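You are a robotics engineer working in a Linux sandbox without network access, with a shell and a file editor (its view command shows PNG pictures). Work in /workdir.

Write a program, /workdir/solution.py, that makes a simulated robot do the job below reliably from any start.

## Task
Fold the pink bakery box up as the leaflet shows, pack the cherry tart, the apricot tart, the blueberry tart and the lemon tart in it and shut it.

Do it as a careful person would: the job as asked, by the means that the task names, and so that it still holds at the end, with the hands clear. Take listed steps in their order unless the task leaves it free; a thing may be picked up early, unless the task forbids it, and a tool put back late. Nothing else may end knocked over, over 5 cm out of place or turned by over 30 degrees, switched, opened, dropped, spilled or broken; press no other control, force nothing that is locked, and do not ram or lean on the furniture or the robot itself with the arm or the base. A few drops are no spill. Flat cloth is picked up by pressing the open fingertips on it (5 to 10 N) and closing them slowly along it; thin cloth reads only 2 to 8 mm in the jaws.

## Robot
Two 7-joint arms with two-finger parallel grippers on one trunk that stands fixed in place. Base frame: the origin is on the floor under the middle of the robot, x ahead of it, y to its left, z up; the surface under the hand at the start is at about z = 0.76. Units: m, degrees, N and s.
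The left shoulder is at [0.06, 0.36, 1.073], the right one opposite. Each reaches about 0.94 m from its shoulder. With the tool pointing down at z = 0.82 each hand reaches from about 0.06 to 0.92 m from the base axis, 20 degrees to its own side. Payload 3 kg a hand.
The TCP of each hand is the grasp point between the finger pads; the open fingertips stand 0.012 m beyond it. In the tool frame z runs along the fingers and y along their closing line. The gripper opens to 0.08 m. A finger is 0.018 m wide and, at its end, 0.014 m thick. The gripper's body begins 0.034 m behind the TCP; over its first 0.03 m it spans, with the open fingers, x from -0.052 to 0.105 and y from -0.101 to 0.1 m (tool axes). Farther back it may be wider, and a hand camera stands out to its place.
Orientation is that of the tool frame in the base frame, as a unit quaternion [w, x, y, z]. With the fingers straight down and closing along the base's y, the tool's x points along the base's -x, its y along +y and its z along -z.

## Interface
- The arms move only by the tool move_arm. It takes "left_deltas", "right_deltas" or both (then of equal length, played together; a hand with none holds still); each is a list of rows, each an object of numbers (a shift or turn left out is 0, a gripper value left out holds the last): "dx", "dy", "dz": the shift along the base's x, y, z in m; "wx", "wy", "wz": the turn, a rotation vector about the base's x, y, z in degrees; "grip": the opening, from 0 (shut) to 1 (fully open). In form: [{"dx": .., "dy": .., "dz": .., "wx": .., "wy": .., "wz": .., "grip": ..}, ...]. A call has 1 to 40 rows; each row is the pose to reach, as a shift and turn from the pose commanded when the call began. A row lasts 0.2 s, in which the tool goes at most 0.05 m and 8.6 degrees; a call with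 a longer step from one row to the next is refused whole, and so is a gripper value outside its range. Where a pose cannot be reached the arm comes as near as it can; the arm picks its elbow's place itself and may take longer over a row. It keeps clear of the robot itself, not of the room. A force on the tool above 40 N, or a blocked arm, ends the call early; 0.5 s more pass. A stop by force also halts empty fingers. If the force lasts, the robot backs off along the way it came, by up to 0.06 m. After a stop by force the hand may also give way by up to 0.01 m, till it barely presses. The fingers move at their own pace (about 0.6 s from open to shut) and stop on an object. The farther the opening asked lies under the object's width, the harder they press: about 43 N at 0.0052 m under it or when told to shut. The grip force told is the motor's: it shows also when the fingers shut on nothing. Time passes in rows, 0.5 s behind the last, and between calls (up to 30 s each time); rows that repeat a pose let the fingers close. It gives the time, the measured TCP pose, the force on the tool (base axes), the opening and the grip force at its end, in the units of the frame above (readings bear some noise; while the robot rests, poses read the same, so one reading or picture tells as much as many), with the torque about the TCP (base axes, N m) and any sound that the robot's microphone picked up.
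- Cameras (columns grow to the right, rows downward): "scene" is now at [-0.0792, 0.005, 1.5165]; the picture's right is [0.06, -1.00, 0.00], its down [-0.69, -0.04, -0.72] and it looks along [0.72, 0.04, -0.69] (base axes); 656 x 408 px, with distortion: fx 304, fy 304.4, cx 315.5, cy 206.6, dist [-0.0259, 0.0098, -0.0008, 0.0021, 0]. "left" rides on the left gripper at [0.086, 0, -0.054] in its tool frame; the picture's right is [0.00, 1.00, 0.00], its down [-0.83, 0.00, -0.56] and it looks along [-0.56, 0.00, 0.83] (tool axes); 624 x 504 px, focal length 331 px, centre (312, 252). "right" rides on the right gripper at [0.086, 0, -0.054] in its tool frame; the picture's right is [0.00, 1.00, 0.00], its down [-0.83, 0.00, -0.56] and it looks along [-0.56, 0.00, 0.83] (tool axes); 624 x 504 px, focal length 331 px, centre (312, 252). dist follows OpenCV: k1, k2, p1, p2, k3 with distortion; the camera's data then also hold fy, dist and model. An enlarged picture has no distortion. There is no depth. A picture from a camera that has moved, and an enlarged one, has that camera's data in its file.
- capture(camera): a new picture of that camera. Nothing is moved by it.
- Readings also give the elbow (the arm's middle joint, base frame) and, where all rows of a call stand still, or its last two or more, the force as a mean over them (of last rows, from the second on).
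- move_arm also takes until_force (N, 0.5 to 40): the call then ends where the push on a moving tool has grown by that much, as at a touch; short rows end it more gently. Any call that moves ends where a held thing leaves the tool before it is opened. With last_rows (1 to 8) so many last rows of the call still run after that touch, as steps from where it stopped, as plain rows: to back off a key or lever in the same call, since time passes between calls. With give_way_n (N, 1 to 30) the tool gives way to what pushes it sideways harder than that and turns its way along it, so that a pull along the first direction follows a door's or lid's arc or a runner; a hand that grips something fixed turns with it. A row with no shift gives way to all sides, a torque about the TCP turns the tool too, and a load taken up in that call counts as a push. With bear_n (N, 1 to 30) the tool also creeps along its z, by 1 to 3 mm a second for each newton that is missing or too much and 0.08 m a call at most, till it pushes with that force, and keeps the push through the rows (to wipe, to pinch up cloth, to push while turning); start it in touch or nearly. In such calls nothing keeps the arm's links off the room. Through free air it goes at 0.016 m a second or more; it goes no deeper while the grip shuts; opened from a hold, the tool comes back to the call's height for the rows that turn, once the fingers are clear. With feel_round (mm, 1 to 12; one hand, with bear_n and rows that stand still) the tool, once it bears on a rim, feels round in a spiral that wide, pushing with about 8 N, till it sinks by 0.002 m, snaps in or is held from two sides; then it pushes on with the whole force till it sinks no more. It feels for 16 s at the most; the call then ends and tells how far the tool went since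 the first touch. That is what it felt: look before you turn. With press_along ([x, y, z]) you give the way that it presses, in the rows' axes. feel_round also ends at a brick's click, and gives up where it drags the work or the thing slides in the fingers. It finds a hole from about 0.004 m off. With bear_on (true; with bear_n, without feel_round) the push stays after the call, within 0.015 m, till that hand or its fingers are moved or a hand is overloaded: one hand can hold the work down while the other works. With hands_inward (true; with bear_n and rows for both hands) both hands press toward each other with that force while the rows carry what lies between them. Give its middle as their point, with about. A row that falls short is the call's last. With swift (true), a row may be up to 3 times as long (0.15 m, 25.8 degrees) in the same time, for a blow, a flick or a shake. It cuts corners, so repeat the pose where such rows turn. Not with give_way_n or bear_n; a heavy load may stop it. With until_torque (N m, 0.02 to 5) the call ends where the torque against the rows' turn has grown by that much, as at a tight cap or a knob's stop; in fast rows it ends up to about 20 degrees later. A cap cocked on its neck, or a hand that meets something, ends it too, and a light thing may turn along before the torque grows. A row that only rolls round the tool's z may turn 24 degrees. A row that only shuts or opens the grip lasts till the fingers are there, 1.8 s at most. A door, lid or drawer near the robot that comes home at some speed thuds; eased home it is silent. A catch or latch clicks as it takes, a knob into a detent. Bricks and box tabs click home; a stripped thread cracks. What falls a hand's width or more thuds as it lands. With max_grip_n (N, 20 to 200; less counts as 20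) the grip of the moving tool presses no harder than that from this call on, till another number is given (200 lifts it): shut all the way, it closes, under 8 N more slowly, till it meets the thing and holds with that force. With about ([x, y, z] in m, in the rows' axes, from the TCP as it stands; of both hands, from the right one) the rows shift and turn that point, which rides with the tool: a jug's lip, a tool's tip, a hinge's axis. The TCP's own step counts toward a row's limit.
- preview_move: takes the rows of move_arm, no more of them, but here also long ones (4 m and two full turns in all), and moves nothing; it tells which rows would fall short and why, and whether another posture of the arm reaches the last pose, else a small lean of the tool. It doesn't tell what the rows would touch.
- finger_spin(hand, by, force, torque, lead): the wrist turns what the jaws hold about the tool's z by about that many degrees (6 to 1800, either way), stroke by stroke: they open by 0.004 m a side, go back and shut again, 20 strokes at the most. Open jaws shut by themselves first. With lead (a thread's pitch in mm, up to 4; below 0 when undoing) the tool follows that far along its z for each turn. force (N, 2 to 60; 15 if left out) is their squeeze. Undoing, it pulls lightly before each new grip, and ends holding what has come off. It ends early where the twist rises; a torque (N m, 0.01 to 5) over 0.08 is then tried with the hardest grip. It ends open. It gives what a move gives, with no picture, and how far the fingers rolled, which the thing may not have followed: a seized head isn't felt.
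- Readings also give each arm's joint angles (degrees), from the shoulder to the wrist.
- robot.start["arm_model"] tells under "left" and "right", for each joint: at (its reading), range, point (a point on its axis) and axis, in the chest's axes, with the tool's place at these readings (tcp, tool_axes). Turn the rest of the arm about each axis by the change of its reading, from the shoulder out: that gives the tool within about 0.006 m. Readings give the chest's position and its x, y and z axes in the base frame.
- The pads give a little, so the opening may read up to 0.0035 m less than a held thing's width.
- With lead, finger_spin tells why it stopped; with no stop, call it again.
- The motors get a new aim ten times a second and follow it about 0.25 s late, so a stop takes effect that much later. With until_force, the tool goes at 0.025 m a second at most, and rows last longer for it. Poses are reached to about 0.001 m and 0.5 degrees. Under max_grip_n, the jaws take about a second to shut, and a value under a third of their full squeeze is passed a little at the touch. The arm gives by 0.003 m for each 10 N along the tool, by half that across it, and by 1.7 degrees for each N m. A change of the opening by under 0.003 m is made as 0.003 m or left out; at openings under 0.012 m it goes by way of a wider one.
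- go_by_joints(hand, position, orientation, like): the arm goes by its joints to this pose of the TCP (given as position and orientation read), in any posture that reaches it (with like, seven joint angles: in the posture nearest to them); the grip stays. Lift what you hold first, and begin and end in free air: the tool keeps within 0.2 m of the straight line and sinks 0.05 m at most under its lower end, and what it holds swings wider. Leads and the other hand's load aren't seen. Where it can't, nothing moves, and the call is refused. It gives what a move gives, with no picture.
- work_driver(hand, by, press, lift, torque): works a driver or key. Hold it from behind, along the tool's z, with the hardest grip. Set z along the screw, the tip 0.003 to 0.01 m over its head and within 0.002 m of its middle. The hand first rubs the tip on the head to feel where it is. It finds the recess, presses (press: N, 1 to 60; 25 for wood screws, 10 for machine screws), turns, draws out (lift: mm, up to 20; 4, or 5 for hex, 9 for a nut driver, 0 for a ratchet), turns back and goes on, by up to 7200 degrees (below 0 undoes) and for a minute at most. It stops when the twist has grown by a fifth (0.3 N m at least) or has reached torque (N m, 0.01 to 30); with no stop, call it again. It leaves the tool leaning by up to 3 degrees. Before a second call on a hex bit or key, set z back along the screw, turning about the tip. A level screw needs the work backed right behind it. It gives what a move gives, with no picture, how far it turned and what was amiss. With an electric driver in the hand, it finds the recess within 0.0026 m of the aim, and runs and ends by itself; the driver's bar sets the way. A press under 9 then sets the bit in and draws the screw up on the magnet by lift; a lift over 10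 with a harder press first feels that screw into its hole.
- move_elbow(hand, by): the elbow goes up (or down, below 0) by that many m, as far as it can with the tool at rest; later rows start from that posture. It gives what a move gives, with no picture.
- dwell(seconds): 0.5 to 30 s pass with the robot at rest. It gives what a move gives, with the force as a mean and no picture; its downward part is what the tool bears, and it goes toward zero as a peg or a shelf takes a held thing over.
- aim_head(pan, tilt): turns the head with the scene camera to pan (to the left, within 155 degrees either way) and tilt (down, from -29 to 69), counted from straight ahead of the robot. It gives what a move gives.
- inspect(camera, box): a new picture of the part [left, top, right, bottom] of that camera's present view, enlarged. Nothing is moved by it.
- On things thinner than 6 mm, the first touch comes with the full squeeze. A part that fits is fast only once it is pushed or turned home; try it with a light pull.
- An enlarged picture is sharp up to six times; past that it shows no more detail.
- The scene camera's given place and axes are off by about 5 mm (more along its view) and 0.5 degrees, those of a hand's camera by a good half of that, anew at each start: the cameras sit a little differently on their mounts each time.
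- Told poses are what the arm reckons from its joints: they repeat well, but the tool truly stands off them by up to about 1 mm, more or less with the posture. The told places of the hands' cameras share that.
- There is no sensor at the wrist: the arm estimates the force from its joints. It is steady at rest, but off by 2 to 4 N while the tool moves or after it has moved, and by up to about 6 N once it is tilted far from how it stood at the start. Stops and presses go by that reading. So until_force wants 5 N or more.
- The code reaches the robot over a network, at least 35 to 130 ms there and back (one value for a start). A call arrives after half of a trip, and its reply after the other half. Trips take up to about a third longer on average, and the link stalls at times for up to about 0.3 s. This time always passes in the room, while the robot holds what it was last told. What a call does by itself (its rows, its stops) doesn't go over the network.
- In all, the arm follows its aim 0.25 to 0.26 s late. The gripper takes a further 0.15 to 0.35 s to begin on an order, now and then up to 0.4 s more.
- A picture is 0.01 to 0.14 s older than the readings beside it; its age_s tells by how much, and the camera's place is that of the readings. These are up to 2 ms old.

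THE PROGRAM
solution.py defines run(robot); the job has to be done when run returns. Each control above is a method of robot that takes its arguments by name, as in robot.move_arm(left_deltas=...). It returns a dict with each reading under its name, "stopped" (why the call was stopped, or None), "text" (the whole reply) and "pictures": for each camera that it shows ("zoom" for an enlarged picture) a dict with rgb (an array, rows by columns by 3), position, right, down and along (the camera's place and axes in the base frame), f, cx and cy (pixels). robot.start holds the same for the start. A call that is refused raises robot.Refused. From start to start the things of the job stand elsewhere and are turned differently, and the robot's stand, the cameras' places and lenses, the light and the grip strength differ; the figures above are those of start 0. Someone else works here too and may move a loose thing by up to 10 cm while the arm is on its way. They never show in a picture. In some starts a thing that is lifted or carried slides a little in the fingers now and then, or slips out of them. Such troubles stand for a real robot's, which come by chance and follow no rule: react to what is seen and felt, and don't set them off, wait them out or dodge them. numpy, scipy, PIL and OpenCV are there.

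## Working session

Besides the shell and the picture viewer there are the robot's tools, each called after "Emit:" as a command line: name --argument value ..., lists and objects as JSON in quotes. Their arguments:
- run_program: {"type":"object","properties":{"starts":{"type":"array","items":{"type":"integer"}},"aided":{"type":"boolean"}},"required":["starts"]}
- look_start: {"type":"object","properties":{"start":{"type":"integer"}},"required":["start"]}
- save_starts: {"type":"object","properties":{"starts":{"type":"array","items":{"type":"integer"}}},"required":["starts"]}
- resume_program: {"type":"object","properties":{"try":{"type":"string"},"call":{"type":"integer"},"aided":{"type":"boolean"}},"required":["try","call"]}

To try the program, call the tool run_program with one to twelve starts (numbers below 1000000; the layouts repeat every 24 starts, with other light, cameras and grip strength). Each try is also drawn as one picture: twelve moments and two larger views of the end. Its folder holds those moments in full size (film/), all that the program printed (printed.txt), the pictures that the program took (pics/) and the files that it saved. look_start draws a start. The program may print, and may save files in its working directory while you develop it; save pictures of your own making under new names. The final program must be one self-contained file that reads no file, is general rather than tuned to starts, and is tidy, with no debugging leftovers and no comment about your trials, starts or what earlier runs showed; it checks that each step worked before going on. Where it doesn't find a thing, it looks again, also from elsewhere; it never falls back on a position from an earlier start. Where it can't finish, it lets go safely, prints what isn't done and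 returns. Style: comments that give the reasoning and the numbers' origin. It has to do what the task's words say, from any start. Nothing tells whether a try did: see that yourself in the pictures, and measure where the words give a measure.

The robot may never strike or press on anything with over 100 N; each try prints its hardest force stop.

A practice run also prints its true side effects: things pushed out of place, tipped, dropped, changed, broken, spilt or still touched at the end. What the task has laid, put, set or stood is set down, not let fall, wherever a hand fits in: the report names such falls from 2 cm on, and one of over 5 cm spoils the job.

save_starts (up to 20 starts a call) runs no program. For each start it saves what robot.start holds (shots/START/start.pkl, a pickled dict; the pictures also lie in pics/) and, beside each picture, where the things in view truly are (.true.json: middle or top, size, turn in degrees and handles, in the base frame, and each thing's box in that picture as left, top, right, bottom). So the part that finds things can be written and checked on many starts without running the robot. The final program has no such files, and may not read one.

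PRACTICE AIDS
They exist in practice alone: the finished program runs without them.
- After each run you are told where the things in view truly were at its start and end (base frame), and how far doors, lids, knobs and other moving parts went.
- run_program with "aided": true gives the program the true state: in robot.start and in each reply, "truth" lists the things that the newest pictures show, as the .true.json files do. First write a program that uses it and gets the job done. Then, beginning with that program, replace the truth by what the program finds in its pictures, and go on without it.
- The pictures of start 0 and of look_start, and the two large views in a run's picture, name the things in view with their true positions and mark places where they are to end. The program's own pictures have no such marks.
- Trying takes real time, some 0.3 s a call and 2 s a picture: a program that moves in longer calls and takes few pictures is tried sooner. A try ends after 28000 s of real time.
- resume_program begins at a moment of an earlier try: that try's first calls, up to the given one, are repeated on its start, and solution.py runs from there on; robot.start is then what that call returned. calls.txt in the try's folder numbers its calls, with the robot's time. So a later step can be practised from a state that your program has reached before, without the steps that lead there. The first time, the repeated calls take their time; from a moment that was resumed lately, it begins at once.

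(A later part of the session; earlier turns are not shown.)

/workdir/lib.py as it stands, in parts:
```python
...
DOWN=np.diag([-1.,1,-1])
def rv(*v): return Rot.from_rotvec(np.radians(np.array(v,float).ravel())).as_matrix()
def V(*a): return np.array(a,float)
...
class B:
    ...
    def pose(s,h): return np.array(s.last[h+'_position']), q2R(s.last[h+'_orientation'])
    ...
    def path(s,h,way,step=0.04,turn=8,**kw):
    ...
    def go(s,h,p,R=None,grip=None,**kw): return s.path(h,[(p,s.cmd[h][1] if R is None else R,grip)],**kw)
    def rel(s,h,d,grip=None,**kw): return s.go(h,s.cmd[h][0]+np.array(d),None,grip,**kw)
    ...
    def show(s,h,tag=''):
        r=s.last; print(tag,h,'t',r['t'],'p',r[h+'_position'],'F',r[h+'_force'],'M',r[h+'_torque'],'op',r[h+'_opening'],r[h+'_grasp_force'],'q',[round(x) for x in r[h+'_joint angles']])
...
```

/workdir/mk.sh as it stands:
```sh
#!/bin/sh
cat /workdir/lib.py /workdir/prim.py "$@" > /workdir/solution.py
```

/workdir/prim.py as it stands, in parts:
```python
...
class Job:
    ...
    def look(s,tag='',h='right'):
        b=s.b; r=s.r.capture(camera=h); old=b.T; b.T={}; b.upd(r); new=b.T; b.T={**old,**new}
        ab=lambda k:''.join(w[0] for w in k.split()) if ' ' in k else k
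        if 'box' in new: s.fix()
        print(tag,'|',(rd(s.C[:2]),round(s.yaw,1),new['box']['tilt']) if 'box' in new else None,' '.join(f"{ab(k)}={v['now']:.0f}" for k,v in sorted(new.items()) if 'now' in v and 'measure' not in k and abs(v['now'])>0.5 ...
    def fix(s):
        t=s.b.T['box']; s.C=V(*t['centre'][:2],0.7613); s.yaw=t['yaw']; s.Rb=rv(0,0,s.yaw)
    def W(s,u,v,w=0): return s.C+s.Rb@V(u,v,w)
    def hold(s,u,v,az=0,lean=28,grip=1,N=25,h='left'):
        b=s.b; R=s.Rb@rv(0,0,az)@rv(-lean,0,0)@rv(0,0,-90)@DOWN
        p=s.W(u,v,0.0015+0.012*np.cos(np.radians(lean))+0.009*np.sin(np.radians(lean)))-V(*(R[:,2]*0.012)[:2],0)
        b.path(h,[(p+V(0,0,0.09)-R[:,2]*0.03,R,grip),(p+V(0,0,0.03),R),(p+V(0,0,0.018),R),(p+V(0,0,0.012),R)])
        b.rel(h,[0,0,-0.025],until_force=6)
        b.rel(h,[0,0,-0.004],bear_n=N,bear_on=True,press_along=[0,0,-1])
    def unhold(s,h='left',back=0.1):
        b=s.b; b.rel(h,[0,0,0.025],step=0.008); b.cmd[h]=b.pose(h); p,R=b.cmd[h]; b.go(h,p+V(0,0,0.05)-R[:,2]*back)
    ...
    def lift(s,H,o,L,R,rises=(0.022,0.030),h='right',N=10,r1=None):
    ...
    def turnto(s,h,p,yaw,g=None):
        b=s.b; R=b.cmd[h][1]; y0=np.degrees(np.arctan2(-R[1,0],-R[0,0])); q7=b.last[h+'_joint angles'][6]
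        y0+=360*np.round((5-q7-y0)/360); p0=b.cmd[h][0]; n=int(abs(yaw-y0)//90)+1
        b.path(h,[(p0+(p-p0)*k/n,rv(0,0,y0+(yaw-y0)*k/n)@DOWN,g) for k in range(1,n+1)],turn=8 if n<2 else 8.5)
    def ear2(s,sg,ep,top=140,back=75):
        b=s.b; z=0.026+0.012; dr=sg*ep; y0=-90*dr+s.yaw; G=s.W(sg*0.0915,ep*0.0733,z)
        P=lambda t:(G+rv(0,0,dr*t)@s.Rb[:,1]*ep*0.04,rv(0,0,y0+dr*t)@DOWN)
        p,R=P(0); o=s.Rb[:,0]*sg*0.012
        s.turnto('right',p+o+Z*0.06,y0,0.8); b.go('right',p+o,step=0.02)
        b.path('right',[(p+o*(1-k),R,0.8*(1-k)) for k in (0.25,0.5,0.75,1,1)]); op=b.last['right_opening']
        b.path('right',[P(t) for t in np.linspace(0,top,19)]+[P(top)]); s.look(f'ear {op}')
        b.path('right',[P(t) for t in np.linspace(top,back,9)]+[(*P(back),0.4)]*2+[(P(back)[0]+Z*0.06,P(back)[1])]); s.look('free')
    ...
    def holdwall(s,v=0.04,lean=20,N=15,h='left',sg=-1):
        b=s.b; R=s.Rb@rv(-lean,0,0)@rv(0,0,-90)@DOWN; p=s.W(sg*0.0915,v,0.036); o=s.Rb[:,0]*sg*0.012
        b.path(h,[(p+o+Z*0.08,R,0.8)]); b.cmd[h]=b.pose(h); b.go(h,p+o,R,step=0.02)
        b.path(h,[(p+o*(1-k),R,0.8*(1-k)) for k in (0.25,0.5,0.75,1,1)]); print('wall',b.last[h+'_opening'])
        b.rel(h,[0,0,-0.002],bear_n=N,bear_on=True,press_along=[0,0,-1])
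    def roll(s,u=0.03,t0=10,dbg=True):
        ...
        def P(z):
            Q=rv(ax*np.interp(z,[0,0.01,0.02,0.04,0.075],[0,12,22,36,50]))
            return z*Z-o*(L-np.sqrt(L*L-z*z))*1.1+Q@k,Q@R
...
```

Emit:
run_program --starts '[18]' --aided true

```text
start 18: the program ran to its end; ended at 55 s after 42 calls; force stops 0; side effects: none; picture: runs/028_start18/film.png
truly, at the start (base frame, m): pink bakery box middle [0.712, -0.257, 0.761], turned -178.0 degrees; cherry tart middle [0.673, 0.352, 0.774], turned 14.0 degrees; pink bakery box inside top [0.712, -0.259, 0.763], turned -178.0 degrees; apricot tart middle [0.759, 0.373, 0.774], turned 37.0 degrees; blueberry tart middle [0.691, 0.282, 0.774], turned 60.0 degrees; lemon tart middle [0.776, 0.303, 0.774], turned 83.0 degrees; pink bakery box right front ear middle [0.591, -0.159, 0.761], turned to -0.0 degrees (shut 90.0, open 0.0); pink bakery box right side middle [0.595, -0.261, 0.761], turned to 0.0 degrees (shut 90.0, open 0.0); pink bakery box front wall middle [0.708, -0.155, 0.761], turned to -0.0 degrees (shut 90.0, open 0.0); pink bakery box wall top middle [0.707, -0.126, 0.761], turned to -0.0 degrees (shut 90.0, open 0.0); pink bakery box inner wall middle [0.707, -0.098, 0.761], turned to -0.0 degrees (shut 90.0, open 0.0); pink bakery box right back ear middle [0.598, -0.363, 0.761], turned to 0.0 degrees (shut 90.0, open 0.0); pink bakery box back wall middle [0.715, -0.359, 0.761], turned to -0.0 degrees (shut 90.0, open 0.0); pink bakery box left front ear middle [0.825, -0.151, 0.761], turned to -0.0 degrees (shut 90.0, open 0.0); pink bakery box left side middle [0.829, -0.253, 0.761], turned to 0.0 degrees (shut 90.0, open 0.0); pink bakery box left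 back ear middle [0.832, -0.355, 0.761], turned to 0.0 degrees (shut 90.0, open 0.0)
truly, at the end (base frame, m): pink bakery box middle [0.705, -0.243, 0.762], turned -175.0 degrees; cherry tart middle [0.673, 0.352, 0.774], turned 14.0 degrees; pink bakery box inside top [0.705, -0.245, 0.763], turned -175.0 degrees; apricot tart middle [0.759, 0.373, 0.774], turned 37.0 degrees; blueberry tart middle [0.691, 0.282, 0.774], turned 60.0 degrees; lemon tart middle [0.776, 0.303, 0.774], turned 83.0 degrees; pink bakery box right back ear middle [0.596, -0.354, 0.762], turned to 0.0 degrees (shut 90.0, open 0.0); pink bakery box right side middle [0.588, -0.252, 0.762], turned to -0.0 degrees (shut 90.0, open 0.0); pink bakery box right lid wing middle [0.615, -0.453, 0.762], turned to 0.0 degrees (shut 90.0, open 0.0); pink bakery box back wall middle [0.713, -0.345, 0.762], turned to -0.0 degrees (shut 90.0, open 0.0); pink bakery box lid middle [0.721, -0.442, 0.761], turned to 0.0 degrees (shut 90.0, open 0.0); pink bakery box right front ear middle [0.58, -0.15, 0.762], turned to 0.1 degrees (shut 90.0, open 0.0); pink bakery box lid flap middle [0.728, -0.534, 0.761], turned to 0.0 degrees (shut 90.0, open 0.0); pink bakery box left back ear middle [0.83, -0.335, 0.762], turned to 0.0 degrees (shut 90.0, open 0.0); pink bakery box front wall middle [0.697, -0.141, 0.762], turned to 0.0 degrees (shut 90.0, open 0.0); pink bakery box left lid wing middle [0.827, -0.437, 0.762], turned to 0.0 degrees (shut 90.0, open 0.0)
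truly, parts that move: pink bakery box right front ear turns from 90 (shut) to 0 (open) degrees: -0 at the start, -0 to 0.1 on the way, 0.1 at the end; pink bakery box right side turns from 90 (shut) to 0 (open) degrees: 0 at the start, 0 to 0 on the way, -0 at the end; pink bakery box front wall turns from 90 (shut) to 0 (open) degrees: -0 at the start, -0 to -0 on the way, 0 at the end; pink bakery box wall top turns from 90 (shut) to 0 (open) degrees: -0 at the start, -0 to -0 on the way, -0 at the end; pink bakery box inner wall turns from 90 (shut) to 0 (open) degrees: -0 at the start, -0 to -0 on the way, -0 at the end; pink bakery box right back ear turns from 90 (shut) to 0 (open) degrees: 0 at the start, 0 to 0.1 on the way, 0 at the end; pink bakery box back wall turns from 90 (shut) to 0 (open) degrees: -0 at the start, -0 to -0 on the way, -0 at the end; pink bakery box left front ear turns from 90 (shut) to 0 (open) degrees: -0 at the start, -0 to -0 on the way, 0 at the end
[-1.5, -1.0, 4.2]
 | ([0.709, -0.256], -179.0, 0)  F [2.2, 0.1, -0.9] [0.5, 0.8, -0.8] t 9.2
base turned -1.0 of -20 shift [-0.003  0.001  0.   ] [-0.08, 0.07, 0.18]
[-1.2, -2.1, 4.8]
 | ([0.706, -0.259], 179.0, 0)  F [1.2, 1.0, -0.6] [0.3, 0.8, -1.1] t 17.8
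side turned 358.0 of -20 shift [-0.003   0.0011  0.    ] [0.19, -0.14, 0.28]
[0.3, -0.2, 1.8]
 | ([0.705, -0.259], 179.0, 0)  F [2.4, -1.3, -0.5] [1.0, 1.4, -0.8] t 26.0
side light turned 0.0 of 20 shift [-0.001  0.     0.   ] [0.2, -0.07, -0.04]
[-4.3, -1.7, 13.2]
 | ([0.704, -0.246], -174.0, 0)  F [0.8, -2.4, 0.7] [1.0, 0.7, -0.5] t 34.2
side hard turned -353.0 of 20 shift [-0.0004 -0.0013  0.    ] [0.14, 0.03, -0.22]
[-1.5, -2.3, 3.1]
 | ([0.707, -0.244], -176.0, 0)  F [1.6, -0.7, -1.4] [0.6, 1.8, -0.9] t 44.8
backwall turned -2.0 of -20 shift [-0.0005  0.0017  0.    ] [0.13, -0.1, 0.03]
[-1.7, -0.4, 4.4]
 | ([0.705, -0.243], -175.0, 0)  F [0.2, -2.4, -0.1] [0.3, 0.7, -1.1] t 55.2
ear turned 1.0 of 20 shift [-0.0001 -0.0009  0.    ] [0.31, -0.06, -0.02]
```

```bash
cd /workdir
cat >> prim.py <<'E'
    def Q(s,H,o,L,t,t0=50,d0=0.002):
        a=np.radians(t); d=np.cos(a)*o+np.sin(a)*Z; n=np.sin(a)*o-np.cos(a)*Z
        if t<=90: K=H+L*d+0.0015*n-Z*np.interp(t,[t0,90],[d0,0.009])
        else: K=H+(L-0.009)*d+0.0015*n
        return K+0.0135*o+0.012*Z
    def upto(s,H,o,L,R,top,t0,d0,h='right'):
        b=s.b; b.path(h,[(s.Q(H,o,L,t,t0,d0),R) for t in np.linspace(t0+4,top,5)]); s.look('upto',h)
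        b.path(h,[(b.cmd[h][0]+o*0.02+Z*0.005,R),(b.cmd[h][0]+o*0.025+Z*0.05,R)]); b.cmd[h]=b.pose(h); s.look('free',h)
    def work(s,H,o,L,R,tops,t0=30,back=85,wait=0,h='right'):
        b=s.b; Q=lambda t:(s.Q(H,o,L,t,t0,0.012),R,0)
        p=Q(t0)[0]+o*0.012; b.path(h,[(p+Z*0.06,R,0),(p,R)],step=0.02); b.cmd[h]=b.pose(h); a=t0
        for top in tops:
            b.path(h,[Q(t) for t in np.arange(a,top,8)]+[Q(top)]*(2+wait)); s.look('top',h); a=back
            b.path(h,[Q(t) for t in np.arange(top,back,-12)]+[Q(back)]); s.look('back',h)
        b.path(h,[Q(65),(Q(65)[0]+o*0.01+Z*0.05,R)]); b.cmd[h]=b.pose(h); s.look('free',h)
E
cat > ex/e18.py <<'E'
def run(robot):
    j=Job(robot); b=j.b; j.fix(); W=j.W
    b.go('right',W(0,0,0.03),j.Rb@DOWN,0)
    b.rel('right',[0,0,-0.03],until_force=6); b.rel('right',[0,0,-0.005])
    b.rel("right",[-0.05,-0.03,0],step=0.01)
    b.rel('right',[0,0,0.08]); b.cmd['right']=b.pose('right'); j.look('dragged')
    RR=j.Rb@rv(0,0,90)@DOWN
    b.go('right',W(0.15,-0.06,0.10),RR,0)
    j.hold(0.008,0.05,20); b.show('left')
    for sg in(1,-1):
        H=W(sg*0.0915,-0.055); o=sg*j.Rb[:,0]
        H,th,d0=j.lift(H,o,0.051,RR); j.upto(H,o,0.051,RR,70,th,d0)
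        if sg==1: b.path('right',[(W(0.15,-0.13,0.09),RR),(W(-0.15,-0.13,0.09),RR)])
    j.unhold(back=0.02); j.look(); j.hold(0.0,0.17,0,N=30)
    for sg in(-1,1):
        H=W(sg*0.0915,0.03); o=sg*j.Rb[:,0]
        j.work(H,o,0.051,RR,[152]*3,back=75,wait=0 if sg<0 else 15)
E
./mk.sh ex/e18.py
```

```text
(no output)
```

Emit:
run_program --starts '[0]' --aided true

```text
start 0: the program ran to its end; ended at 140 s after 85 calls; force stops 0; side effects: bakery box lid is still touched; picture: runs/029_start0/film.png
truly, at the start (base frame, m): pink bakery box middle [0.686, -0.222, 0.761], turned 2.0 degrees; cherry tart middle [0.727, 0.36, 0.774], turned -85.0 degrees; pink bakery box inside top [0.686, -0.22, 0.763], turned 2.0 degrees; apricot tart middle [0.734, 0.272, 0.774], turned -62.0 degrees; blueberry tart middle [0.655, 0.354, 0.774], turned -39.0 degrees; lemon tart middle [0.662, 0.267, 0.774], turned -16.0 degrees; measure button middle [0.657, 0.497, 0.789], slid to -0.0 (shut 0.0, open 0.003); tin tart tray middle [0.695, 0.313, 0.766], turned -85.0 degrees; laser measure middle [0.675, 0.5, 0.773], turned 8.0 degrees; pink bakery box left back ear middle [0.566, -0.124, 0.761], turned to 0.0 degrees (shut 90.0, open 0.0); pink bakery box left side middle [0.569, -0.226, 0.761], turned to -0.0 degrees (shut 90.0, open 0.0); pink bakery box left lid wing middle [0.573, -0.023, 0.761], turned to 0.0 degrees (shut 90.0, open 0.0); pink bakery box back wall middle [0.683, -0.12, 0.761], turned to -0.0 degrees (shut 90.0, open 0.0); pink bakery box lid middle [0.679, -0.023, 0.761], turned to 0.0 degrees (shut 90.0, open 0.0); pink bakery box left front ear middle [0.573, -0.329, 0.761], turned to -0.0 degrees (shut 90.0, open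 0.0); pink bakery box lid flap middle [0.676, 0.07, 0.761], turned to 0.0 degrees (shut 90.0, open 0.0)
truly, at the end (base frame, m): pink bakery box middle [0.651, -0.248, 0.762], turned 0.0 degrees; cherry tart middle [0.727, 0.36, 0.774], turned -85.0 degrees; pink bakery box inside top [0.651, -0.246, 0.763], turned 0.0 degrees; apricot tart middle [0.734, 0.272, 0.774], turned -62.0 degrees; blueberry tart middle [0.655, 0.354, 0.774], turned -39.0 degrees; lemon tart middle [0.662, 0.267, 0.774], turned -16.0 degrees; pink bakery box lid middle [0.649, -0.048, 0.761], turned to 0.0 degrees (shut 90.0, open 0.0); pink bakery box back wall middle [0.65, -0.145, 0.761], turned to -0.0 degrees (shut 90.0, open 0.0); pink bakery box right side middle [0.744, -0.247, 0.787], turned to 84.8 degrees (shut 90.0, open 0.0); pink bakery box right back ear middle [0.745, -0.145, 0.787], turned to -2.9 degrees (shut 90.0, open 0.0); pink bakery box right lid wing middle [0.756, -0.045, 0.762], turned to 0.1 degrees (shut 90.0, open 0.0); pink bakery box left lid wing middle [0.543, -0.046, 0.762], turned to 0.1 degrees (shut 90.0, open 0.0); pink bakery box lid flap middle [0.649, 0.044, 0.761], turned to 0.0 degrees (shut 90.0, open 0.0); pink bakery box left back ear middle [0.554, -0.147, 0.787], turned to -0.7 degrees (shut 90.0, open 0.0); pink bakery box right front ear middle [0.746, -0.35, 0.787], turned to -2.8 degrees (shut 90.0, open 0.0); pink bakery box left side middle [0.555, -0.248, 0.787], turned to 80.3 degrees (shut 90.0, open 0.0)
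truly, parts that move: measure button slides from 0 (shut) to 3 (open) mm: -0 at the start, -0 to -0 on the way, -0 at the end; pink bakery box left back ear turns from 90 (shut) to 0 (open) degrees: 0 at the start, -7.8 to 0.6 on the way, -0.7 at the end; pink bakery box left side turns from 90 (shut) to 0 (open) degrees: -0 at the start, -0.1 to 141.3 on the way, 80.3 at the end; pink bakery box left lid wing turns from 90 (shut) to 0 (open) degrees: 0 at the start, 0 to 0.1 on the way, 0.1 at the end; pink bakery box back wall turns from 90 (shut) to 0 (open) degrees: -0 at the start, -0 to -0 on the way, -0 at the end; pink bakery box lid turns from 90 (shut) to 0 (open) degrees: 0 at the start, 0 to 0 on the way, 0 at the end; pink bakery box left front ear turns from 90 (shut) to 0 (open) degrees: -0 at the start, -7.7 to -0 on the way, -0.7 at the end; pink bakery box lid flap turns from 90 (shut) to 0 (open) degrees: 0 at the start, 0 to 0 on the way, 0 at the end
 -0.7, 0.4] [-1.0, -0.3, 0.5] t 8.1
 left t 18.1 p [0.6536, -0.1926, 0.7775] F [-5.9, 1.3, 15.9] M [0.22, -0.07, -0.25] op 0.0799 0.2 q [27, 65, 21, 73, -4, 21, -36]
z0 0.7716 edge -0.0001 th 26 | ([0.646, -0.249], -1.0, 0) rs=25 F [6.9, -3.4, 0.8] [-7.0, 1.5, 24.3] t 29.5
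z0 0.7714 edge -0.0008 th 41 | ([0.646, -0.249], -1.0, 0) rs=43 F [3.3, 1.1, 0.4] [-5.3, 0.0, 23.6] t 42.8
upto | ([0.646, -0.249], -1.0, 0) rs=68 F [5.8, -1.1, 2.2] [-5.1, 0.0, 23.8] t 44.6
free | ([0.646, -0.249], -1.0, 0) rs=32 F [0.7, -1.4, 1.2] [-5.7, 1.3, 24.8] t 46.0
z0 0.7705 edge -0.0015 th 37 | ([0.652, -0.248], 0.0, 0) lbe=1 ls=23 rs=32 F [-7.7, -1.3, 0.2] [2.5, -0.1, 24.0] t 59.7
z0 0.7708 edge -0.0059 th 52 | ([0.653, -0.248], 1.0, 0) lbe=1 ls=42 rs=32 F [-6.4, 1.6, 2.5] [3.5, -0.4, 23.9] t 73.0
upto | ([0.653, -0.248], 1.0, 0) lbe=1 ls=60 rs=32 F [-3.9, 2.0, 2.2] [3.2, -0.1, 24.3] t 74.8
free | ([0.653, -0.248], 1.0, 0) lbe=1 ls=27 rs=32 F [0.6, -0.7, 2.5] [3.0, 1.0, 24.3] t 76.2
 | ([0.648, -0.247], 0.0, 0) lbe=1 ls=27 rs=32 F [0.2, -0.5, 2.8] [-1.0, -0.4, -0.4] t 78.8
top | ([0.651, -0.247], 1.0, 0) lbe=-8 lfe=-8 ls=141 F [-10.4, -2.2, 13.0] [-5.7, 2.9, 29.3] t 90.3
back | ([0.651, -0.247], 1.0, 0) lbe=-1 lfe=-1 ls=74 F [2.4, -1.2, 4.5] [-6.0, 2.9, 29.5] t 92.6
top | ([0.651, -0.247], 1.0, 0) lbe=-7 lfe=-7 ls=141 F [-7.5, -1.8, 13.9] [-5.3, 2.3, 28.8] t 95.8
back | ([0.651, -0.247], 1.0, 0) lbe=-1 lfe=-1 ls=78 F [0.6, 0.3, 3.8] [-6.3, 2.5, 29.4] t 98.2
top | ([0.651, -0.247], 1.0, 0) lbe=-8 lfe=-8 ls=141 F [-10.3, -1.9, 14.0] [-5.1, 2.1, 28.8] t 101.3
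back | ([0.651, -0.247], 1.0, 0) lbe=-1 lfe=-1 ls=80 F [3.3, 2.4, 2.4] [-5.6, 2.3, 28.9] t 103.8
free | ([0.651, -0.247], 1.0, 0) lbe=-1 lfe=-1 ls=80 rs=32 F [-0.7, 0.4, 2.7] [-5.9, 2.1, 29.6] t 105.9
top | ([0.651, -0.248], 0.0, 0) lbe=-1 rbe=-13 rfe=-13 rs=142 F [6.7, 1.0, 8.1] [-5.5, 2.1, 29.4] t 118.0
back | ([0.651, -0.248], 0.0, 0) lbe=-1 rfe=-1 rs=81 F [0.9, 2.3, 4.8] [-5.8, 2.1, 29.4] t 120.3
top | ([0.651, -0.248], 0.0, 0) lbe=-1 rbe=-15 rfe=-15 rs=143 F [6.7, 2.2, 10.5] [-5.5, 2.1, 29.2] t 126.5
back | ([0.651, -0.248], 0.0, 0) lbe=-1 rbe=-1 rfe=-1 rs=84 F [-0.1, -0.4, 2.3] [-5.6, 2.0, 29.4] t 129.7
top | ([0.651, -0.248], 0.0, 0) lbe=-1 rbe=-16 rfe=-16 rs=144 F [8.0, 1.7, 8.1] [-5.2, 2.1, 29.3] t 135.9
back | ([0.651, -0.248], 0.0, 0) lbe=-1 rbe=-3 rfe=-3 rs=85 F [0.3, 0.5, 2.6] [-5.4, 1.7, 29.3] t 138.3
free | ([0.651, -0.248], 0.0, 0) lbe=-1 ls=80 rbe=-3 rfe=-3 rs=85 F [-0.8, 0.1, 3.4] [-5.0, 1.6, 29.0] t 139.7
```

```bash
cd /workdir
cat >> prim.py <<'E'
    def roll2(s,u=0.0,t0=12,R0=0.102):
        b=s.b; R=s.Rb@DOWN; g=0.036
        def at(v,z,g): return s.W(u,v-g/2,z+0.012),R,g/0.08   # v: pad of the inner finger, z: tips
        def tip(t):
            a=np.radians(t); return at(-0.0765-R0*np.cos(a)-0.0015*np.sin(a)-0.0135,R0*np.sin(a)-0.014,g)
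        def top(t):
            a=np.radians(t); r=np.interp(t,[90,130],[0.037,0.043]); return at(-0.0765-r*np.cos(a)-0.0015*np.sin(a)-0.0135,0.0512+r*np.sin(a)-0.0015*np.cos(a),g)
        def down(t):
            a=np.radians(t); r=np.interp(t,[0,70],[0.027,0.038]); v=-0.0697+r*np.cos(a)+0.0015*np.sin(a)
            return at(v,0.0512-r*np.sin(a)+0.0015*np.cos(a),v+0.0785)
        p=tip(t0)[0]-s.Rb[:,1]*0.015
        b.path('right',[(p+Z*0.06,R,g/0.08),(p,R)],step=0.02); b.cmd['right']=b.pose('right')
        for way in([tip(t) for t in np.arange(t0,25,1.5)],[tip(t) for t in range(27,41,3)],[tip(t) for t in range(45,61,5)],[tip(t) for t in range(65,91,5)],[top(t) for t in range(95,121,5)],[top(t) for t in range(125,151,5)],[top(t) for t in range(155,181,5)],
            [down(t) for t in range(5,31,5)],[down(t) for t in range(35,61,5)],[down(t) for t in range(65,91,5)],[(*down(90)[:2],0)]*3):
            b.path('right',way); s.look(b.last['right_opening'])
            if b.last['stopped']: break
        b.path('right',[(*b.cmd['right'],0.5)]*2); s.look('open'); b.rel('right',[0,0,0.08]); s.look('up')
E
python3 - <<'E'
import re
s=open('/workdir/prim.py').read()
s=s.replace("def ear2(s,sg,ep,top=140,back=75):","def ear2(s,sg,ep,top=140,back=78,wait=8):").replace("for t in np.linspace(0,top,19)]+[P(top)]); s.look(f'ear {op}')","for t in np.linspace(0,top,19)]+[P(top)]*(1+wait)); s.look(f'ear {op}')")
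open('/workdir/prim.py','w').write(s)
E
cat > ex/e19.py <<'E'
def run(robot):
    j=Job(robot); b=j.b; j.look(); W=j.W
    j.unhold(back=0.0); j.hold(0.01,0.285,0)
    j.ear2(1,-1); j.ear2(-1,-1); j.ear2(-1,1); j.ear2(1,1)
    j.turnto('right',W(0,-0.2,0.12),j.yaw,0); j.unhold(back=0.02); j.look()
    j.holdwall(); j.look()
    H=W(0,-0.1277); o=-j.Rb[:,1]; R=j.Rb@DOWN
    j.lift(H,o,0.058,R,rises=(0.024,0.032))
    b.rel('right',o*0.02); j.look('free')
    j.roll2()
E
./mk.sh ex/e19.py; tail -1 runs/029_start0/calls.txt
```

```text
85 139.8 s capture
```

Emit:
resume_program --try "029_start0" --call 85 --aided true

```text
start 0: the program ran to its end; ended at 275 s after 87 calls; force stops 0; side effects: bakery box left side is still touched; picture: runs/030_start0/film.png
truly, at the start (base frame, m): pink bakery box middle [0.686, -0.222, 0.761], turned 2.0 degrees; cherry tart middle [0.727, 0.36, 0.774], turned -85.0 degrees; pink bakery box inside top [0.686, -0.22, 0.763], turned 2.0 degrees; apricot tart middle [0.734, 0.272, 0.774], turned -62.0 degrees; blueberry tart middle [0.655, 0.354, 0.774], turned -39.0 degrees; lemon tart middle [0.662, 0.267, 0.774], turned -16.0 degrees; measure button middle [0.657, 0.497, 0.789], slid to -0.0 (shut 0.0, open 0.003); tin tart tray middle [0.695, 0.313, 0.766], turned -85.0 degrees; laser measure middle [0.675, 0.5, 0.773], turned 8.0 degrees; pink bakery box left back ear middle [0.566, -0.124, 0.761], turned to 0.0 degrees (shut 90.0, open 0.0); pink bakery box left side middle [0.569, -0.226, 0.761], turned to -0.0 degrees (shut 90.0, open 0.0); pink bakery box left lid wing middle [0.573, -0.023, 0.761], turned to 0.0 degrees (shut 90.0, open 0.0); pink bakery box back wall middle [0.683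, -0.12, 0.761], turned to -0.0 degrees (shut 90.0, open 0.0); pink bakery box lid middle [0.679, -0.023, 0.761], turned to 0.0 degrees (shut 90.0, open 0.0); pink bakery box left front ear middle [0.573, -0.329, 0.761], turned to -0.0 degrees (shut 90.0, open 0.0); pink bakery box lid flap middle [0.676, 0.07, 0.761], turned to 0.0 degrees (shut 90.0, open 0.0)
truly, at the end (base frame, m): pink bakery box middle [0.653, -0.248, 0.761], turned 1.0 degrees; cherry tart middle [0.727, 0.36, 0.774], turned -85.0 degrees; pink bakery box inside top [0.653, -0.246, 0.763], turned 1.0 degrees; apricot tart middle [0.734, 0.272, 0.774], turned -62.0 degrees; blueberry tart middle [0.655, 0.354, 0.774], turned -39.0 degrees; lemon tart middle [0.662, 0.267, 0.774], turned -16.0 degrees; pink bakery box left side middle [0.561, -0.25, 0.787], turned to 89.5 degrees (shut 90.0, open 0.0); pink bakery box right front ear middle [0.72, -0.326, 0.789], turned to 77.3 degrees (shut 90.0, open 0.0); pink bakery box left front ear middle [0.592, -0.329, 0.787], turned to 77.4 degrees (shut 90.0, open 0.0); pink bakery box front wall middle [0.655, -0.35, 0.762], turned to 0.0 degrees (shut 90.0, open 0.0); pink bakery box back wall middle [0.651, -0.146, 0.762], turned to 0.0 degrees (shut 90.0, open 0.0); pink bakery box wall top middle [0.656, -0.379, 0.762], turned to -0.2 degrees (shut 90.0, open 0.0); pink bakery box inner wall middle [0.656, -0.408, 0.762], turned to 0.1 degrees (shut 90.0, open 0.0); pink bakery box right side middle [0.747, -0.246, 0.787], turned to 85.1 degrees (shut 90.0, open 0.0); pink bakery box right back ear middle [0.717, -0.167, 0.789], turned to 76.7 degrees (shut 90.0, open 0.0); pink bakery box left lid wing middle [0.542, -0.048, 0.762], turned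 to 0.1 degrees (shut 90.0, open 0.0)
truly, parts that move: measure button slides from 0 (shut) to 3 (open) mm: -0 at the start, -0 to -0 on the way, -0 at the end; pink bakery box left back ear turns from 90 (shut) to 0 (open) degrees: 0 at the start, -7.8 to 139 on the way, 76.9 at the end; pink bakery box left side turns from 90 (shut) to 0 (open) degrees: -0 at the start, -0.1 to 141.3 on the way, 89.5 at the end; pink bakery box left lid wing turns from 90 (shut) to 0 (open) degrees: 0 at the start, 0 to 0.1 on the way, 0.1 at the end; pink bakery box back wall turns from 90 (shut) to 0 (open) degrees: -0 at the start, -0.7 to -0 on the way, 0 at the end; pink bakery box lid turns from 90 (shut) to 0 (open) degrees: 0 at the start, -0.1 to 0 on the way, -0 at the end; pink bakery box left front ear turns from 90 (shut) to 0 (open) degrees: -0 at the start, -7.7 to 140.5 on the way, 77.4 at the end; pink bakery box lid flap turns from 90 (shut) to 0 (open) degrees: 0 at the start, 0 to 0.3 on the way, 0.1 at the end
1.4, 24.8] t 190.9
free | ([0.651, -0.249], 0.0, 0) lbe=77 lfe=78 ls=81 rbe=-3 rs=85 F [1.1, -0.2, 4.9] [-4.9, 1.8, 25.6] t 195.0
ear 0.0029 | ([0.652, -0.249], 0.0, 0) bw=-1 lbe=77 rbe=139 rfe=77 rs=90 F [0.7, 2.7, 3.2] [-1.5, 0.0, 24.2] t 207.7
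free | ([0.652, -0.249], 0.0, 0) lbe=77 ls=81 rbe=77 rfe=77 rs=85 F [-0.8, -0.2, 0.5] [-0.7, -0.1, 23.3] t 211.4
 | ([0.651, -0.248], 1.0, 0) lfe=77 rfe=77 F [1.1, 0.1, 3.0] [0.1, -1.3, 0.0] t 216.3
wall 0.0029
 | ([0.651, -0.248], 1.0, 0) lbe=77 lfe=77 ls=90 rbe=77 rfe=77 F [0.8, -0.1, 1.8] [-4.4, 3.2, 14.1] t 222.8
z0 0.7721 edge 0.0049 th 40 | ([0.652, -0.247], 1.0, 0) fw=7 iw=7 lbe=77 lfe=77 ls=90 rbe=77 rfe=77 wt=8 F [4.0, -8.0, 4.2] [-2.8, 3.2, 15.8] t 233.8
z0 0.7719 edge -0.0083 th 45 | ([0.653, -0.246], 2.0, 0) fw=9 iw=10 lbe=77 lfe=77 ls=90 rbe=77 rfe=77 wt=10 F [0.9, -9.2, 3.0] [-2.9, 5.5, 15.8] t 247.6
free | ([0.653, -0.247], 2.0, 0) lbe=77 lfe=77 ls=90 rbe=77 rfe=77 F [1.3, 1.4, 2.8] [-2.5, 3.1, 14.6] t 248.6
0.036 | ([0.653, -0.247], 1.0, 0) lbe=77 lfe=77 ls=90 rbe=77 rfe=77 F [1.2, 0.3, 2.2] [-2.0, 3.3, 13.4] t 252.8
0.036 | ([0.653, -0.248], 1.0, 0) lbe=77 lfe=77 ls=90 rbe=77 rfe=77 F [0.9, 0.6, 1.7] [-2.3, 3.6, 13.7] t 254.6
0.036 | ([0.653, -0.248], 1.0, 0) lbe=77 lfe=77 ls=90 rbe=77 rfe=77 F [0.5, -0.6, 1.4] [-2.2, 2.5, 13.8] t 256.2
0.036 | ([0.653, -0.248], 1.0, 0) lbe=77 lfe=77 ls=90 rbe=77 rfe=77 rs=85 F [0.3, -0.5, 3.1] [-0.9, -0.4, 14.0] t 258.2
0.036 | ([0.653, -0.248], 1.0, 0) lbe=77 lfe=77 ls=90 rbe=77 rfe=77 rs=85 F [0.6, 0.1, 2.5] [-1.0, -0.1, 14.0] t 260.3
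0.036 | ([0.653, -0.248], 1.0, 0) lbe=77 lfe=77 ls=90 rbe=77 rfe=77 rs=85 F [-0.3, 0.5, 4.1] [-2.3, 1.8, 15.6] t 262.3
0.036 | ([0.653, -0.248], 1.0, 0) lbe=77 lfe=77 ls=90 rbe=77 rfe=77 rs=85 F [0.5, 2.3, 3.2] [-1.9, 0.8, 16.3] t 264.3
0.036 | ([0.653, -0.248], 1.0, 0) lbe=77 lfe=77 ls=90 rbe=77 rfe=77 rs=85 F [-1.3, -0.7, 6.2] [-1.2, 0.7, 16.0] t 266.3
0.0281 | ([0.653, -0.248], 1.0, 0) lbe=77 lfe=77 ls=90 rbe=77 rfe=77 rs=85 F [1.2, -0.8, 5.9] [-0.8, 2.3, 14.5] t 268.3
0.0101 | ([0.653, -0.248], 1.0, 0) lbe=77 lfe=77 ls=90 rbe=77 rfe=77 rs=85 F [1.1, 2.1, 4.2] [-0.1, 1.6, 14.8] t 270.3
0.0 | ([0.653, -0.248], 1.0, 0) lbe=77 lfe=77 ls=90 rbe=77 rfe=77 rs=85 F [1.1, 2.1, 4.2] [-0.5, 1.5, 14.8] t 272.1
open | ([0.653, -0.248], 1.0, 0) lbe=77 lfe=77 ls=90 rbe=77 rfe=77 rs=85 F [1.3, 2.1, 3.8] [-0.9, 1.7, 15.1] t 273.8
up | ([0.653, -0.248], 1.0, 0) lbe=77 lfe=77 ls=90 rbe=77 rfe=77 rs=85 F [0.4, 0.4, 1.1] [-0.8, 2.2, 14.7] t 275.0
```

```bash
cd /workdir && for r in 022 023; do grep -v '^truly' runs/${r}_start0/printed.txt | cut -c1-200 | tail -14; done; grep -n capture runs/030_start0/calls.txt | tail -20 | head -8
```

```text
z0 0.7720 edge 0.0032 th 28 | ([0.672, -0.25], -2.0, 0) fw=10 iw=10 lbe=73 lfe=73 ls=89 rbe=72 rfe=73 rs=70 wt=12 F [2.1, -4.8, 1.0] [-3.0, 2.0, 14.0] t 175.7
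z0 0.7719 edge 0.0034 th 53 | ([0.672, -0.25], -2.0, 0) lbe=73 lfe=73 ls=90 rbe=72 rfe=73 rs=70 F [0.8, 0.0, 1.1] [-0.5, 0.9, 14.4] t 189.5
 | ([0.672, -0.25], -2.0, 0) lbe=73 lfe=73 ls=90 rbe=72 rfe=73 rs=70 F [0.0, 0.8, 2.9] [-0.8, 1.5, 15.0] t 191.1
0.036 | ([0.672, -0.25], -2.0, 0) lbe=73 lfe=73 ls=90 rbe=72 rfe=73 rs=70 F [0.3, -0.5, 4.7] [-0.2, 0.4, 13.8] t 196.1
0.036 | ([0.672, -0.25], -2.0, 0) lbe=73 lfe=73 ls=90 rbe=72 rfe=73 rs=70 F [-0.2, -0.6, 4.0] [0.1, 0.1, 15.2] t 198.0
0.036 | ([0.672, -0.25], -2.0, 0) lbe=73 lfe=73 ls=90 rbe=72 rfe=73 rs=70 F [2.5, -0.6, 3.0] [0.6, -0.9, 14.3] t 200.0
0.036 | ([0.673, -0.25], -2.0, 0) lbe=73 lfe=73 ls=90 rbe=72 rfe=73 rs=70 F [1.4, 0.2, 2.4] [0.0, 0.5, 13.8] t 202.0
0.036 | ([0.673, -0.25], -2.0, 0) lbe=73 lfe=73 ls=90 rbe=72 rfe=73 rs=70 F [-0.6, 1.0, 3.2] [0.3, -0.5, 14.7] t 204.0
0.0364 | ([0.675, -0.248], 0.0, 0) lbe=73 lfe=73 ls=89 rbe=72 rfe=67 rs=82 F [-6.0, -1.7, 8.5] [1.4, -1.0, 14.7] t 206.0
0.0275 | ([0.674, -0.249], -1.0, 0) lbe=73 lfe=73 ls=89 rbe=72 rfe=61 rs=71 F [0.6, 0.6, 4.4] [0.1, -0.7, 14.5] t 208.7
0.0106 | ([0.674, -0.25], -2.0, 0) lbe=73 lfe=73 ls=89 rbe=72 rfe=61 rs=71 F [-1.0, 1.3, 3.8] [-0.4, 0.6, 16.5] t 210.7
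0.0 | ([0.673, -0.25], -2.0, 0) lbe=73 lfe=73 ls=89 rbe=72 rfe=61 rs=71 F [-1.0, 1.1, 4.0] [0.1, -1.0, 14.7] t 212.4
open | ([0.673, -0.25], -2.0, 0) lbe=73 lfe=73 ls=89 rbe=72 rfe=53 rs=70 F [-1.9, 1.0, 4.3] [-0.3, 0.1, 15.0] t 214.2
up | ([0.673, -0.25], -2.0, 0) lbe=73 lfe=73 ls=89 rbe=72 rfe=58 rs=68 F [0.5, -0.9, 1.6] [0.3, -0.8, 14.1] t 215.4
0.075 | ([0.672, -0.248], -2.0, 0) fw=11 iw=14 lbe=73 lfe=74 ls=89 rbe=72 rfe=73 wt=52 F [0.9, -0.5, 1.9] [-3.1, 5.1, 14.5] t 182.8
free | ([0.672, -0.249], -2.0, 0) lbe=73 lfe=73 ls=90 rbe=72 rfe=73 wt=22 F [0.9, -1.1, 3.4] [-2.2, 1.9, 15.4] t 186.7
0.036 | ([0.672, -0.249], -2.0, 0) lbe=73 lfe=73 ls=90 rbe=72 rfe=73 wt=23 F [0.3, -1.2, 3.7] [-0.9, 1.9, 13.5] t 191.7
0.036 | ([0.672, -0.249], -2.0, 0) lbe=73 lfe=73 ls=90 rbe=72 rfe=73 wt=23 F [-0.7, 0.2, 2.1] [-1.0, 1.5, 13.7] t 193.3
0.036 | ([0.672, -0.249], -2.0, 0) lbe=73 lfe=73 ls=90 rfe=73 rs=70 wt=23 F [1.3, -1.3, 6.5] [-0.8, 1.5, 13.6] t 195.4
0.036 | ([0.672, -0.249], -2.0, 0) lbe=73 lfe=73 ls=90 rfe=73 rs=70 wt=23 F [1.1, -1.7, 5.7] [-0.8, 1.6, 14.3] t 197.4
0.036 | ([0.672, -0.249], -2.0, 0) lbe=73 lfe=73 ls=90 rfe=73 rs=70 wt=23 F [1.8, -0.2, 5.0] [-1.2, 2.1, 14.2] t 199.4
0.036 | ([0.672, -0.249], -2.0, 0) lbe=73 lfe=73 ls=90 rbe=72 rfe=73 rs=70 wt=23 F [0.9, 0.6, 4.7] [-0.4, 0.7, 13.0] t 201.4
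0.036 | ([0.672, -0.25], -2.0, 0) lbe=73 lfe=73 ls=90 rbe=72 rfe=73 rs=70 wt=23 F [1.0, -1.6, 6.1] [-0.3, 1.1, 14.2] t 203.4
0.0274 | ([0.672, -0.25], -2.0, 0) lbe=73 lfe=73 ls=90 rbe=72 rfe=73 rs=70 wt=23 F [0.7, -0.4, 2.4] [-0.5, 0.7, 14.6] t 205.9
0.0104 | ([0.672, -0.25], -2.0, 0) lbe=73 lfe=73 ls=89 rbe=72 rfe=73 rs=70 wt=23 F [0.7, 0.3, 3.9] [-0.6, 1.7, 14.6] t 207.9
0.0 | ([0.672, -0.25], -2.0, 0) lbe=73 lfe=73 ls=89 rbe=72 rfe=73 rs=70 wt=23 F [0.8, 0.4, 3.8] [-0.8, 1.6, 14.5] t 209.5
open | ([0.672, -0.25], -2.0, 0) lbe=73 lfe=73 ls=89 rbe=72 rfe=73 rs=70 wt=23 F [0.5, 0.3, 4.7] [-0.4, 1.4, 13.4] t 211.1
up | ([0.672, -0.25], -2.0, 0) lbe=73 lfe=73 ls=89 rfe=73 rs=70 wt=23 F [0.6, 1.2, 2.5] [-0.4, 0.5, 16.8] t 212.4
117:117 207.8 s capture
119:119 211.6 s capture
123:123 216.4 s capture
128:128 222.9 s capture
135:135 233.9 s capture
143:143 247.7 s capture
145:145 248.7 s capture
148:148 252.9 s capture
```

```bash
cd /workdir && cat >> prim.py <<'E'
    def lift2(s,H,o,L,R,rise,tilt=0,N=11,La=None,h='right',parts=3):
        b=s.b; La=La or L; ax=np.cross(o,Z); p=H+o*(L+0.0135+0.008)+V(0,0,0.0103)
        b.path(h,[(p+V(0,0,0.05),R,0),(p+V(0,0,0.016),R),(p+V(0,0,0.008),R)]); b.cmd[h]=b.pose(h); b.go(h,p-V(0,0,0.001),R,until_force=5)
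        b.rel(h,-o*0.018,until_force=6); print('edge',round((b.pose(h)[0]-H)@o-L-0.0135,4))
        b.rel(h,[0,0,0.0002],bear_n=N,press_along=list(-o))
        k=o*0.0135+Z*0.012
        def P(z):
            Q=rv(ax*tilt*z/rise); return z*Z-o*(La-np.sqrt(La*La-z*z))+Q@k,Q@R
        zs=np.linspace(0,rise,parts+1)
        for z0,z1 in zip(zs,zs[1:]):
            K=b.cmd[h][0]-P(z0)[0]
            b.path(h,[(K+P(z)[0],P(z)[1]) for z in np.linspace(z0,z1,36//parts+1)[1:]],bear_n=N,press_along=list(-o)); s.look(f'{z1:.3f} x {(b.pose(h)[0]-P(z1)[1]@R.T@k-H)@o:.4f}',h)
        b.rel(h,o*0.03,step=0.008); b.cmd[h]=b.pose(h); b.go(h,b.cmd[h][0]+Z*0.01,R); s.look('free',h)
E
cat > ex/e20.py <<'E'
def run(robot):
    j=Job(robot); b=j.b; j.look(); W=j.W
    H=W(0,-0.1277); o=-j.Rb[:,1]; R=j.Rb@DOWN
    j.lift2(H,o,0.061,R,0.051,tilt=25,La=0.075)
    j.roll2(t0=10)
E
./mk.sh ex/e20.py
```

```text
(no output)
```

Emit:
resume_program --try "030_start0" --call 128 --aided true

```text
start 0: the program ran to its end; ended at 269 s after 41 calls; force stops 1, the hardest at 40 N; side effects: bakery box left side is still touched; picture: runs/031_start0/film.png
truly, at the start (base frame, m): pink bakery box middle [0.686, -0.222, 0.761], turned 2.0 degrees; cherry tart middle [0.727, 0.36, 0.774], turned -85.0 degrees; pink bakery box inside top [0.686, -0.22, 0.763], turned 2.0 degrees; apricot tart middle [0.734, 0.272, 0.774], turned -62.0 degrees; blueberry tart middle [0.655, 0.354, 0.774], turned -39.0 degrees; lemon tart middle [0.662, 0.267, 0.774], turned -16.0 degrees; measure button middle [0.657, 0.497, 0.789], slid to -0.0 (shut 0.0, open 0.003); tin tart tray middle [0.695, 0.313, 0.766], turned -85.0 degrees; laser measure middle [0.675, 0.5, 0.773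], turned 8.0 degrees; pink bakery box left back ear middle [0.566, -0.124, 0.761], turned to 0.0 degrees (shut 90.0, open 0.0); pink bakery box left side middle [0.569, -0.226, 0.761], turned to -0.0 degrees (shut 90.0, open 0.0); pink bakery box left lid wing middle [0.573, -0.023, 0.761], turned to 0.0 degrees (shut 90.0, open 0.0); pink bakery box back wall middle [0.683, -0.12, 0.761], turned to -0.0 degrees (shut 90.0, open 0.0); pink bakery box lid middle [0.679, -0.023, 0.761], turned to 0.0 degrees (shut 90.0, open 0.0); pink bakery box left front ear middle [0.573, -0.329, 0.761], turned to -0.0 degrees (shut 90.0, open 0.0); pink bakery box lid flap middle [0.676, 0.07, 0.761], turned to 0.0 degrees (shut 90.0, open 0.0)
truly, at the end (base frame, m): pink bakery box middle [0.652, -0.248, 0.762], turned 1.0 degrees; pink bakery box inside top [0.652, -0.246, 0.763], turned 1.0 degrees; pink bakery box left side middle [0.56, -0.25, 0.787], turned to 89.7 degrees (shut 90.0, open 0.0); pink bakery box inner wall middle [0.654, -0.334, 0.821], turned to 42.2 degrees (shut 90.0, open 0.0); pink bakery box left back ear middle [0.586, -0.17, 0.787], turned to 76.9 degrees (shut 90.0, open 0.0); pink bakery box wall top middle [0.654, -0.356, 0.805], turned to 53.5 degrees (shut 90.0, open 0.0); pink bakery box front wall middle [0.654, -0.341, 0.781], turned to 50.9 degrees (shut 90.0, open 0.0); pink bakery box left front ear middle [0.591, -0.324, 0.787], turned to 87.0 degrees (shut 90.0, open 0.0); pink bakery box right front ear middle [0.718, -0.323, 0.789], turned to 83.3 degrees (shut 90.0, open 0.0); pink bakery box back wall middle [0.65, -0.146, 0.762], turned to -0.0 degrees (shut 90.0, open 0.0); pink bakery box right side middle [0.746, -0.246,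 0.787], turned to 85.1 degrees (shut 90.0, open 0.0); pink bakery box right back ear middle [0.716, -0.167, 0.789], turned to 76.7 degrees (shut 90.0, open 0.0); pink bakery box left lid wing middle [0.541, -0.048, 0.762], turned to 0.1 degrees (shut 90.0, open 0.0); pink bakery box lid middle [0.648, -0.049, 0.762], turned to 0.0 degrees (shut 90.0, open 0.0); pink bakery box right lid wing middle [0.754, -0.044, 0.762], turned to 0.3 degrees (shut 90.0, open 0.0); pink bakery box lid flap middle [0.646, 0.044, 0.762], turned to 0.1 degrees (shut 90.0, open 0.0)
truly, parts that move: measure button slides from 0 (shut) to 3 (open) mm: -0 at the start, -0 to -0 on the way, -0 at the end; pink bakery box left back ear turns from 90 (shut) to 0 (open) degrees: 0 at the start, -0.7 to 139 on the way, 76.9 at the end; pink bakery box left side turns from 90 (shut) to 0 (open) degrees: -0 at the start, -0 to 90.3 on the way, 89.7 at the end; pink bakery box left lid wing turns from 90 (shut) to 0 (open) degrees: 0 at the start, 0 to 0.1 on the way, 0.1 at the end; pink bakery box back wall turns from 90 (shut) to 0 (open) degrees: -0 at the start, -0.7 to 0.4 on the way, -0 at the end; pink bakery box lid turns from 90 (shut) to 0 (open) degrees: 0 at the start, -0.1 to 0 on the way, 0 at the end; pink bakery box left front ear turns from 90 (shut) to 0 (open) degrees: -0 at the start, -0.7 to 140.5 on the way, 87 at the end; pink bakery box lid flap turns from 90 (shut) to 0 (open) degrees: 0 at the start, 0 to 0.3 on the way, 0.1 at the end
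e=77 F [0.8, -0.1, 1.7] [-4.4, 3.1, 14.1] t 222.9
   >> ['stopped in row 1 (right hand): the force on the tool passed its limit at 40 N (the readings are from after the stop); the commanded pose is now the me']
edge -0.0072
0.017 x 0.0479 | ([0.652, -0.244], 1.0, 0) fw=5 iw=6 lbe=77 lfe=77 ls=90 rbe=77 rfe=77 wt=6 F [3.7, -9.7, 2.1] [-3.7, 8.0, 3.6] t 230.9
0.034 x 0.0427 | ([0.652, -0.244], 2.0, 0) fw=8 iw=12 lbe=77 lfe=77 ls=90 rbe=77 rfe=77 wt=13 F [0.5, -8.5, 5.4] [-3.2, 7.2, 2.7] t 234.1
0.051 x 0.0272 | ([0.652, -0.245], 2.0, 0) fw=6 iw=14 lbe=77 lfe=77 ls=90 rbe=77 rfe=77 wt=40 F [2.8, -6.7, 4.6] [-2.2, 4.3, 2.6] t 237.3
free | ([0.652, -0.248], 1.0, 0) lbe=77 lfe=77 ls=90 rbe=77 rfe=77 wt=16 F [2.0, 1.9, 1.6] [-0.1, -0.3, 1.1] t 240.3
0.0356 | ([0.652, -0.246], 1.0, 0) fw=6 iw=5 lbe=77 lfe=77 ls=90 rbe=77 rfe=77 wt=26 F [2.4, -2.2, 3.0] [-1.7, 3.9, 2.0] t 245.5
0.0358 | ([0.652, -0.247], 1.0, 0) fw=14 iw=9 lbe=77 lfe=78 ls=89 rbe=77 rfe=77 wt=36 F [0.4, -1.8, 1.6] [-0.9, 2.2, 0.8] t 247.3
0.0356 | ([0.652, -0.247], 2.0, 0) fw=33 iw=10 lbe=77 lfe=84 ls=89 rbe=77 rfe=77 wt=38 F [2.1, -2.2, 3.4] [-1.3, 1.4, 1.5] t 248.9
0.0358 | ([0.652, -0.247], 2.0, 0) fw=67 iw=10 lbe=77 lfe=88 ls=90 rbe=77 rfe=84 rs=80 wt=40 F [0.4, -2.0, 6.1] [-0.7, 0.7, 0.3] t 250.9
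0.0358 | ([0.652, -0.247], 2.0, 0) fw=83 iw=8 lbe=77 lfe=89 ls=89 rbe=77 rfe=88 rs=80 wt=36 F [0.7, -2.0, 6.3] [0.0, 0.6, 0.1] t 252.9
0.0362 | ([0.652, -0.247], 2.0, 0) fw=90 iw=15 lbe=77 lfe=90 ls=89 rbe=77 rfe=96 rs=80 wt=44 F [-1.4, 1.3, 8.8] [0.3, 0.6, 0.5] t 254.9
0.0362 | ([0.653, -0.247], 2.0, 0) fw=88 iw=19 lbe=77 lfe=90 ls=89 rbe=77 rfe=95 rs=86 wt=73 F [1.1, 0.6, 6.0] [1.2, -0.7, 1.2] t 256.8
0.036 | ([0.652, -0.247], 2.0, 0) fw=90 iw=20 lbe=77 lfe=90 ls=90 rbe=77 rfe=94 rs=90 wt=96 F [0.4, 0.1, 9.8] [1.0, 0.6, 0.7] t 258.9
0.0266 | ([0.652, -0.247], 1.0, 0) fw=90 iw=50 lbe=77 lfe=90 ls=90 rbe=77 rfe=91 rs=90 wt=98 F [1.5, 0.6, 11.0] [0.8, -0.2, 1.4] t 260.9
0.0194 | ([0.652, -0.248], 1.0, 0) fw=89 iw=68 lbe=77 lfe=90 ls=90 rbe=77 rfe=90 rs=90 wt=93 F [-4.6, 6.7, 16.4] [0.5, -2.2, 0.5] t 262.9
0.0178 | ([0.652, -0.248], 1.0, 0) fw=89 iw=76 lbe=77 lfe=90 ls=89 rbe=77 rfe=90 rs=89 wt=87 F [-6.1, 7.7, 15.9] [1.2, -3.2, 0.7] t 265.0
open | ([0.652, -0.248], 1.0, 0) fw=87 iw=66 lbe=77 lfe=89 ls=90 rbe=77 rfe=89 rs=89 wt=80 F [0.7, 2.4, 4.8] [0.5, -1.6, 1.6] t 267.5
up | ([0.652, -0.248], 1.0, 0) fw=51 iw=42 lbe=77 lfe=87 ls=90 rbe=77 rfe=83 rs=85 wt=54 F [1.6, 1.4, 3.0] [0.5, -0.7, 0.8] t 268.9
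```

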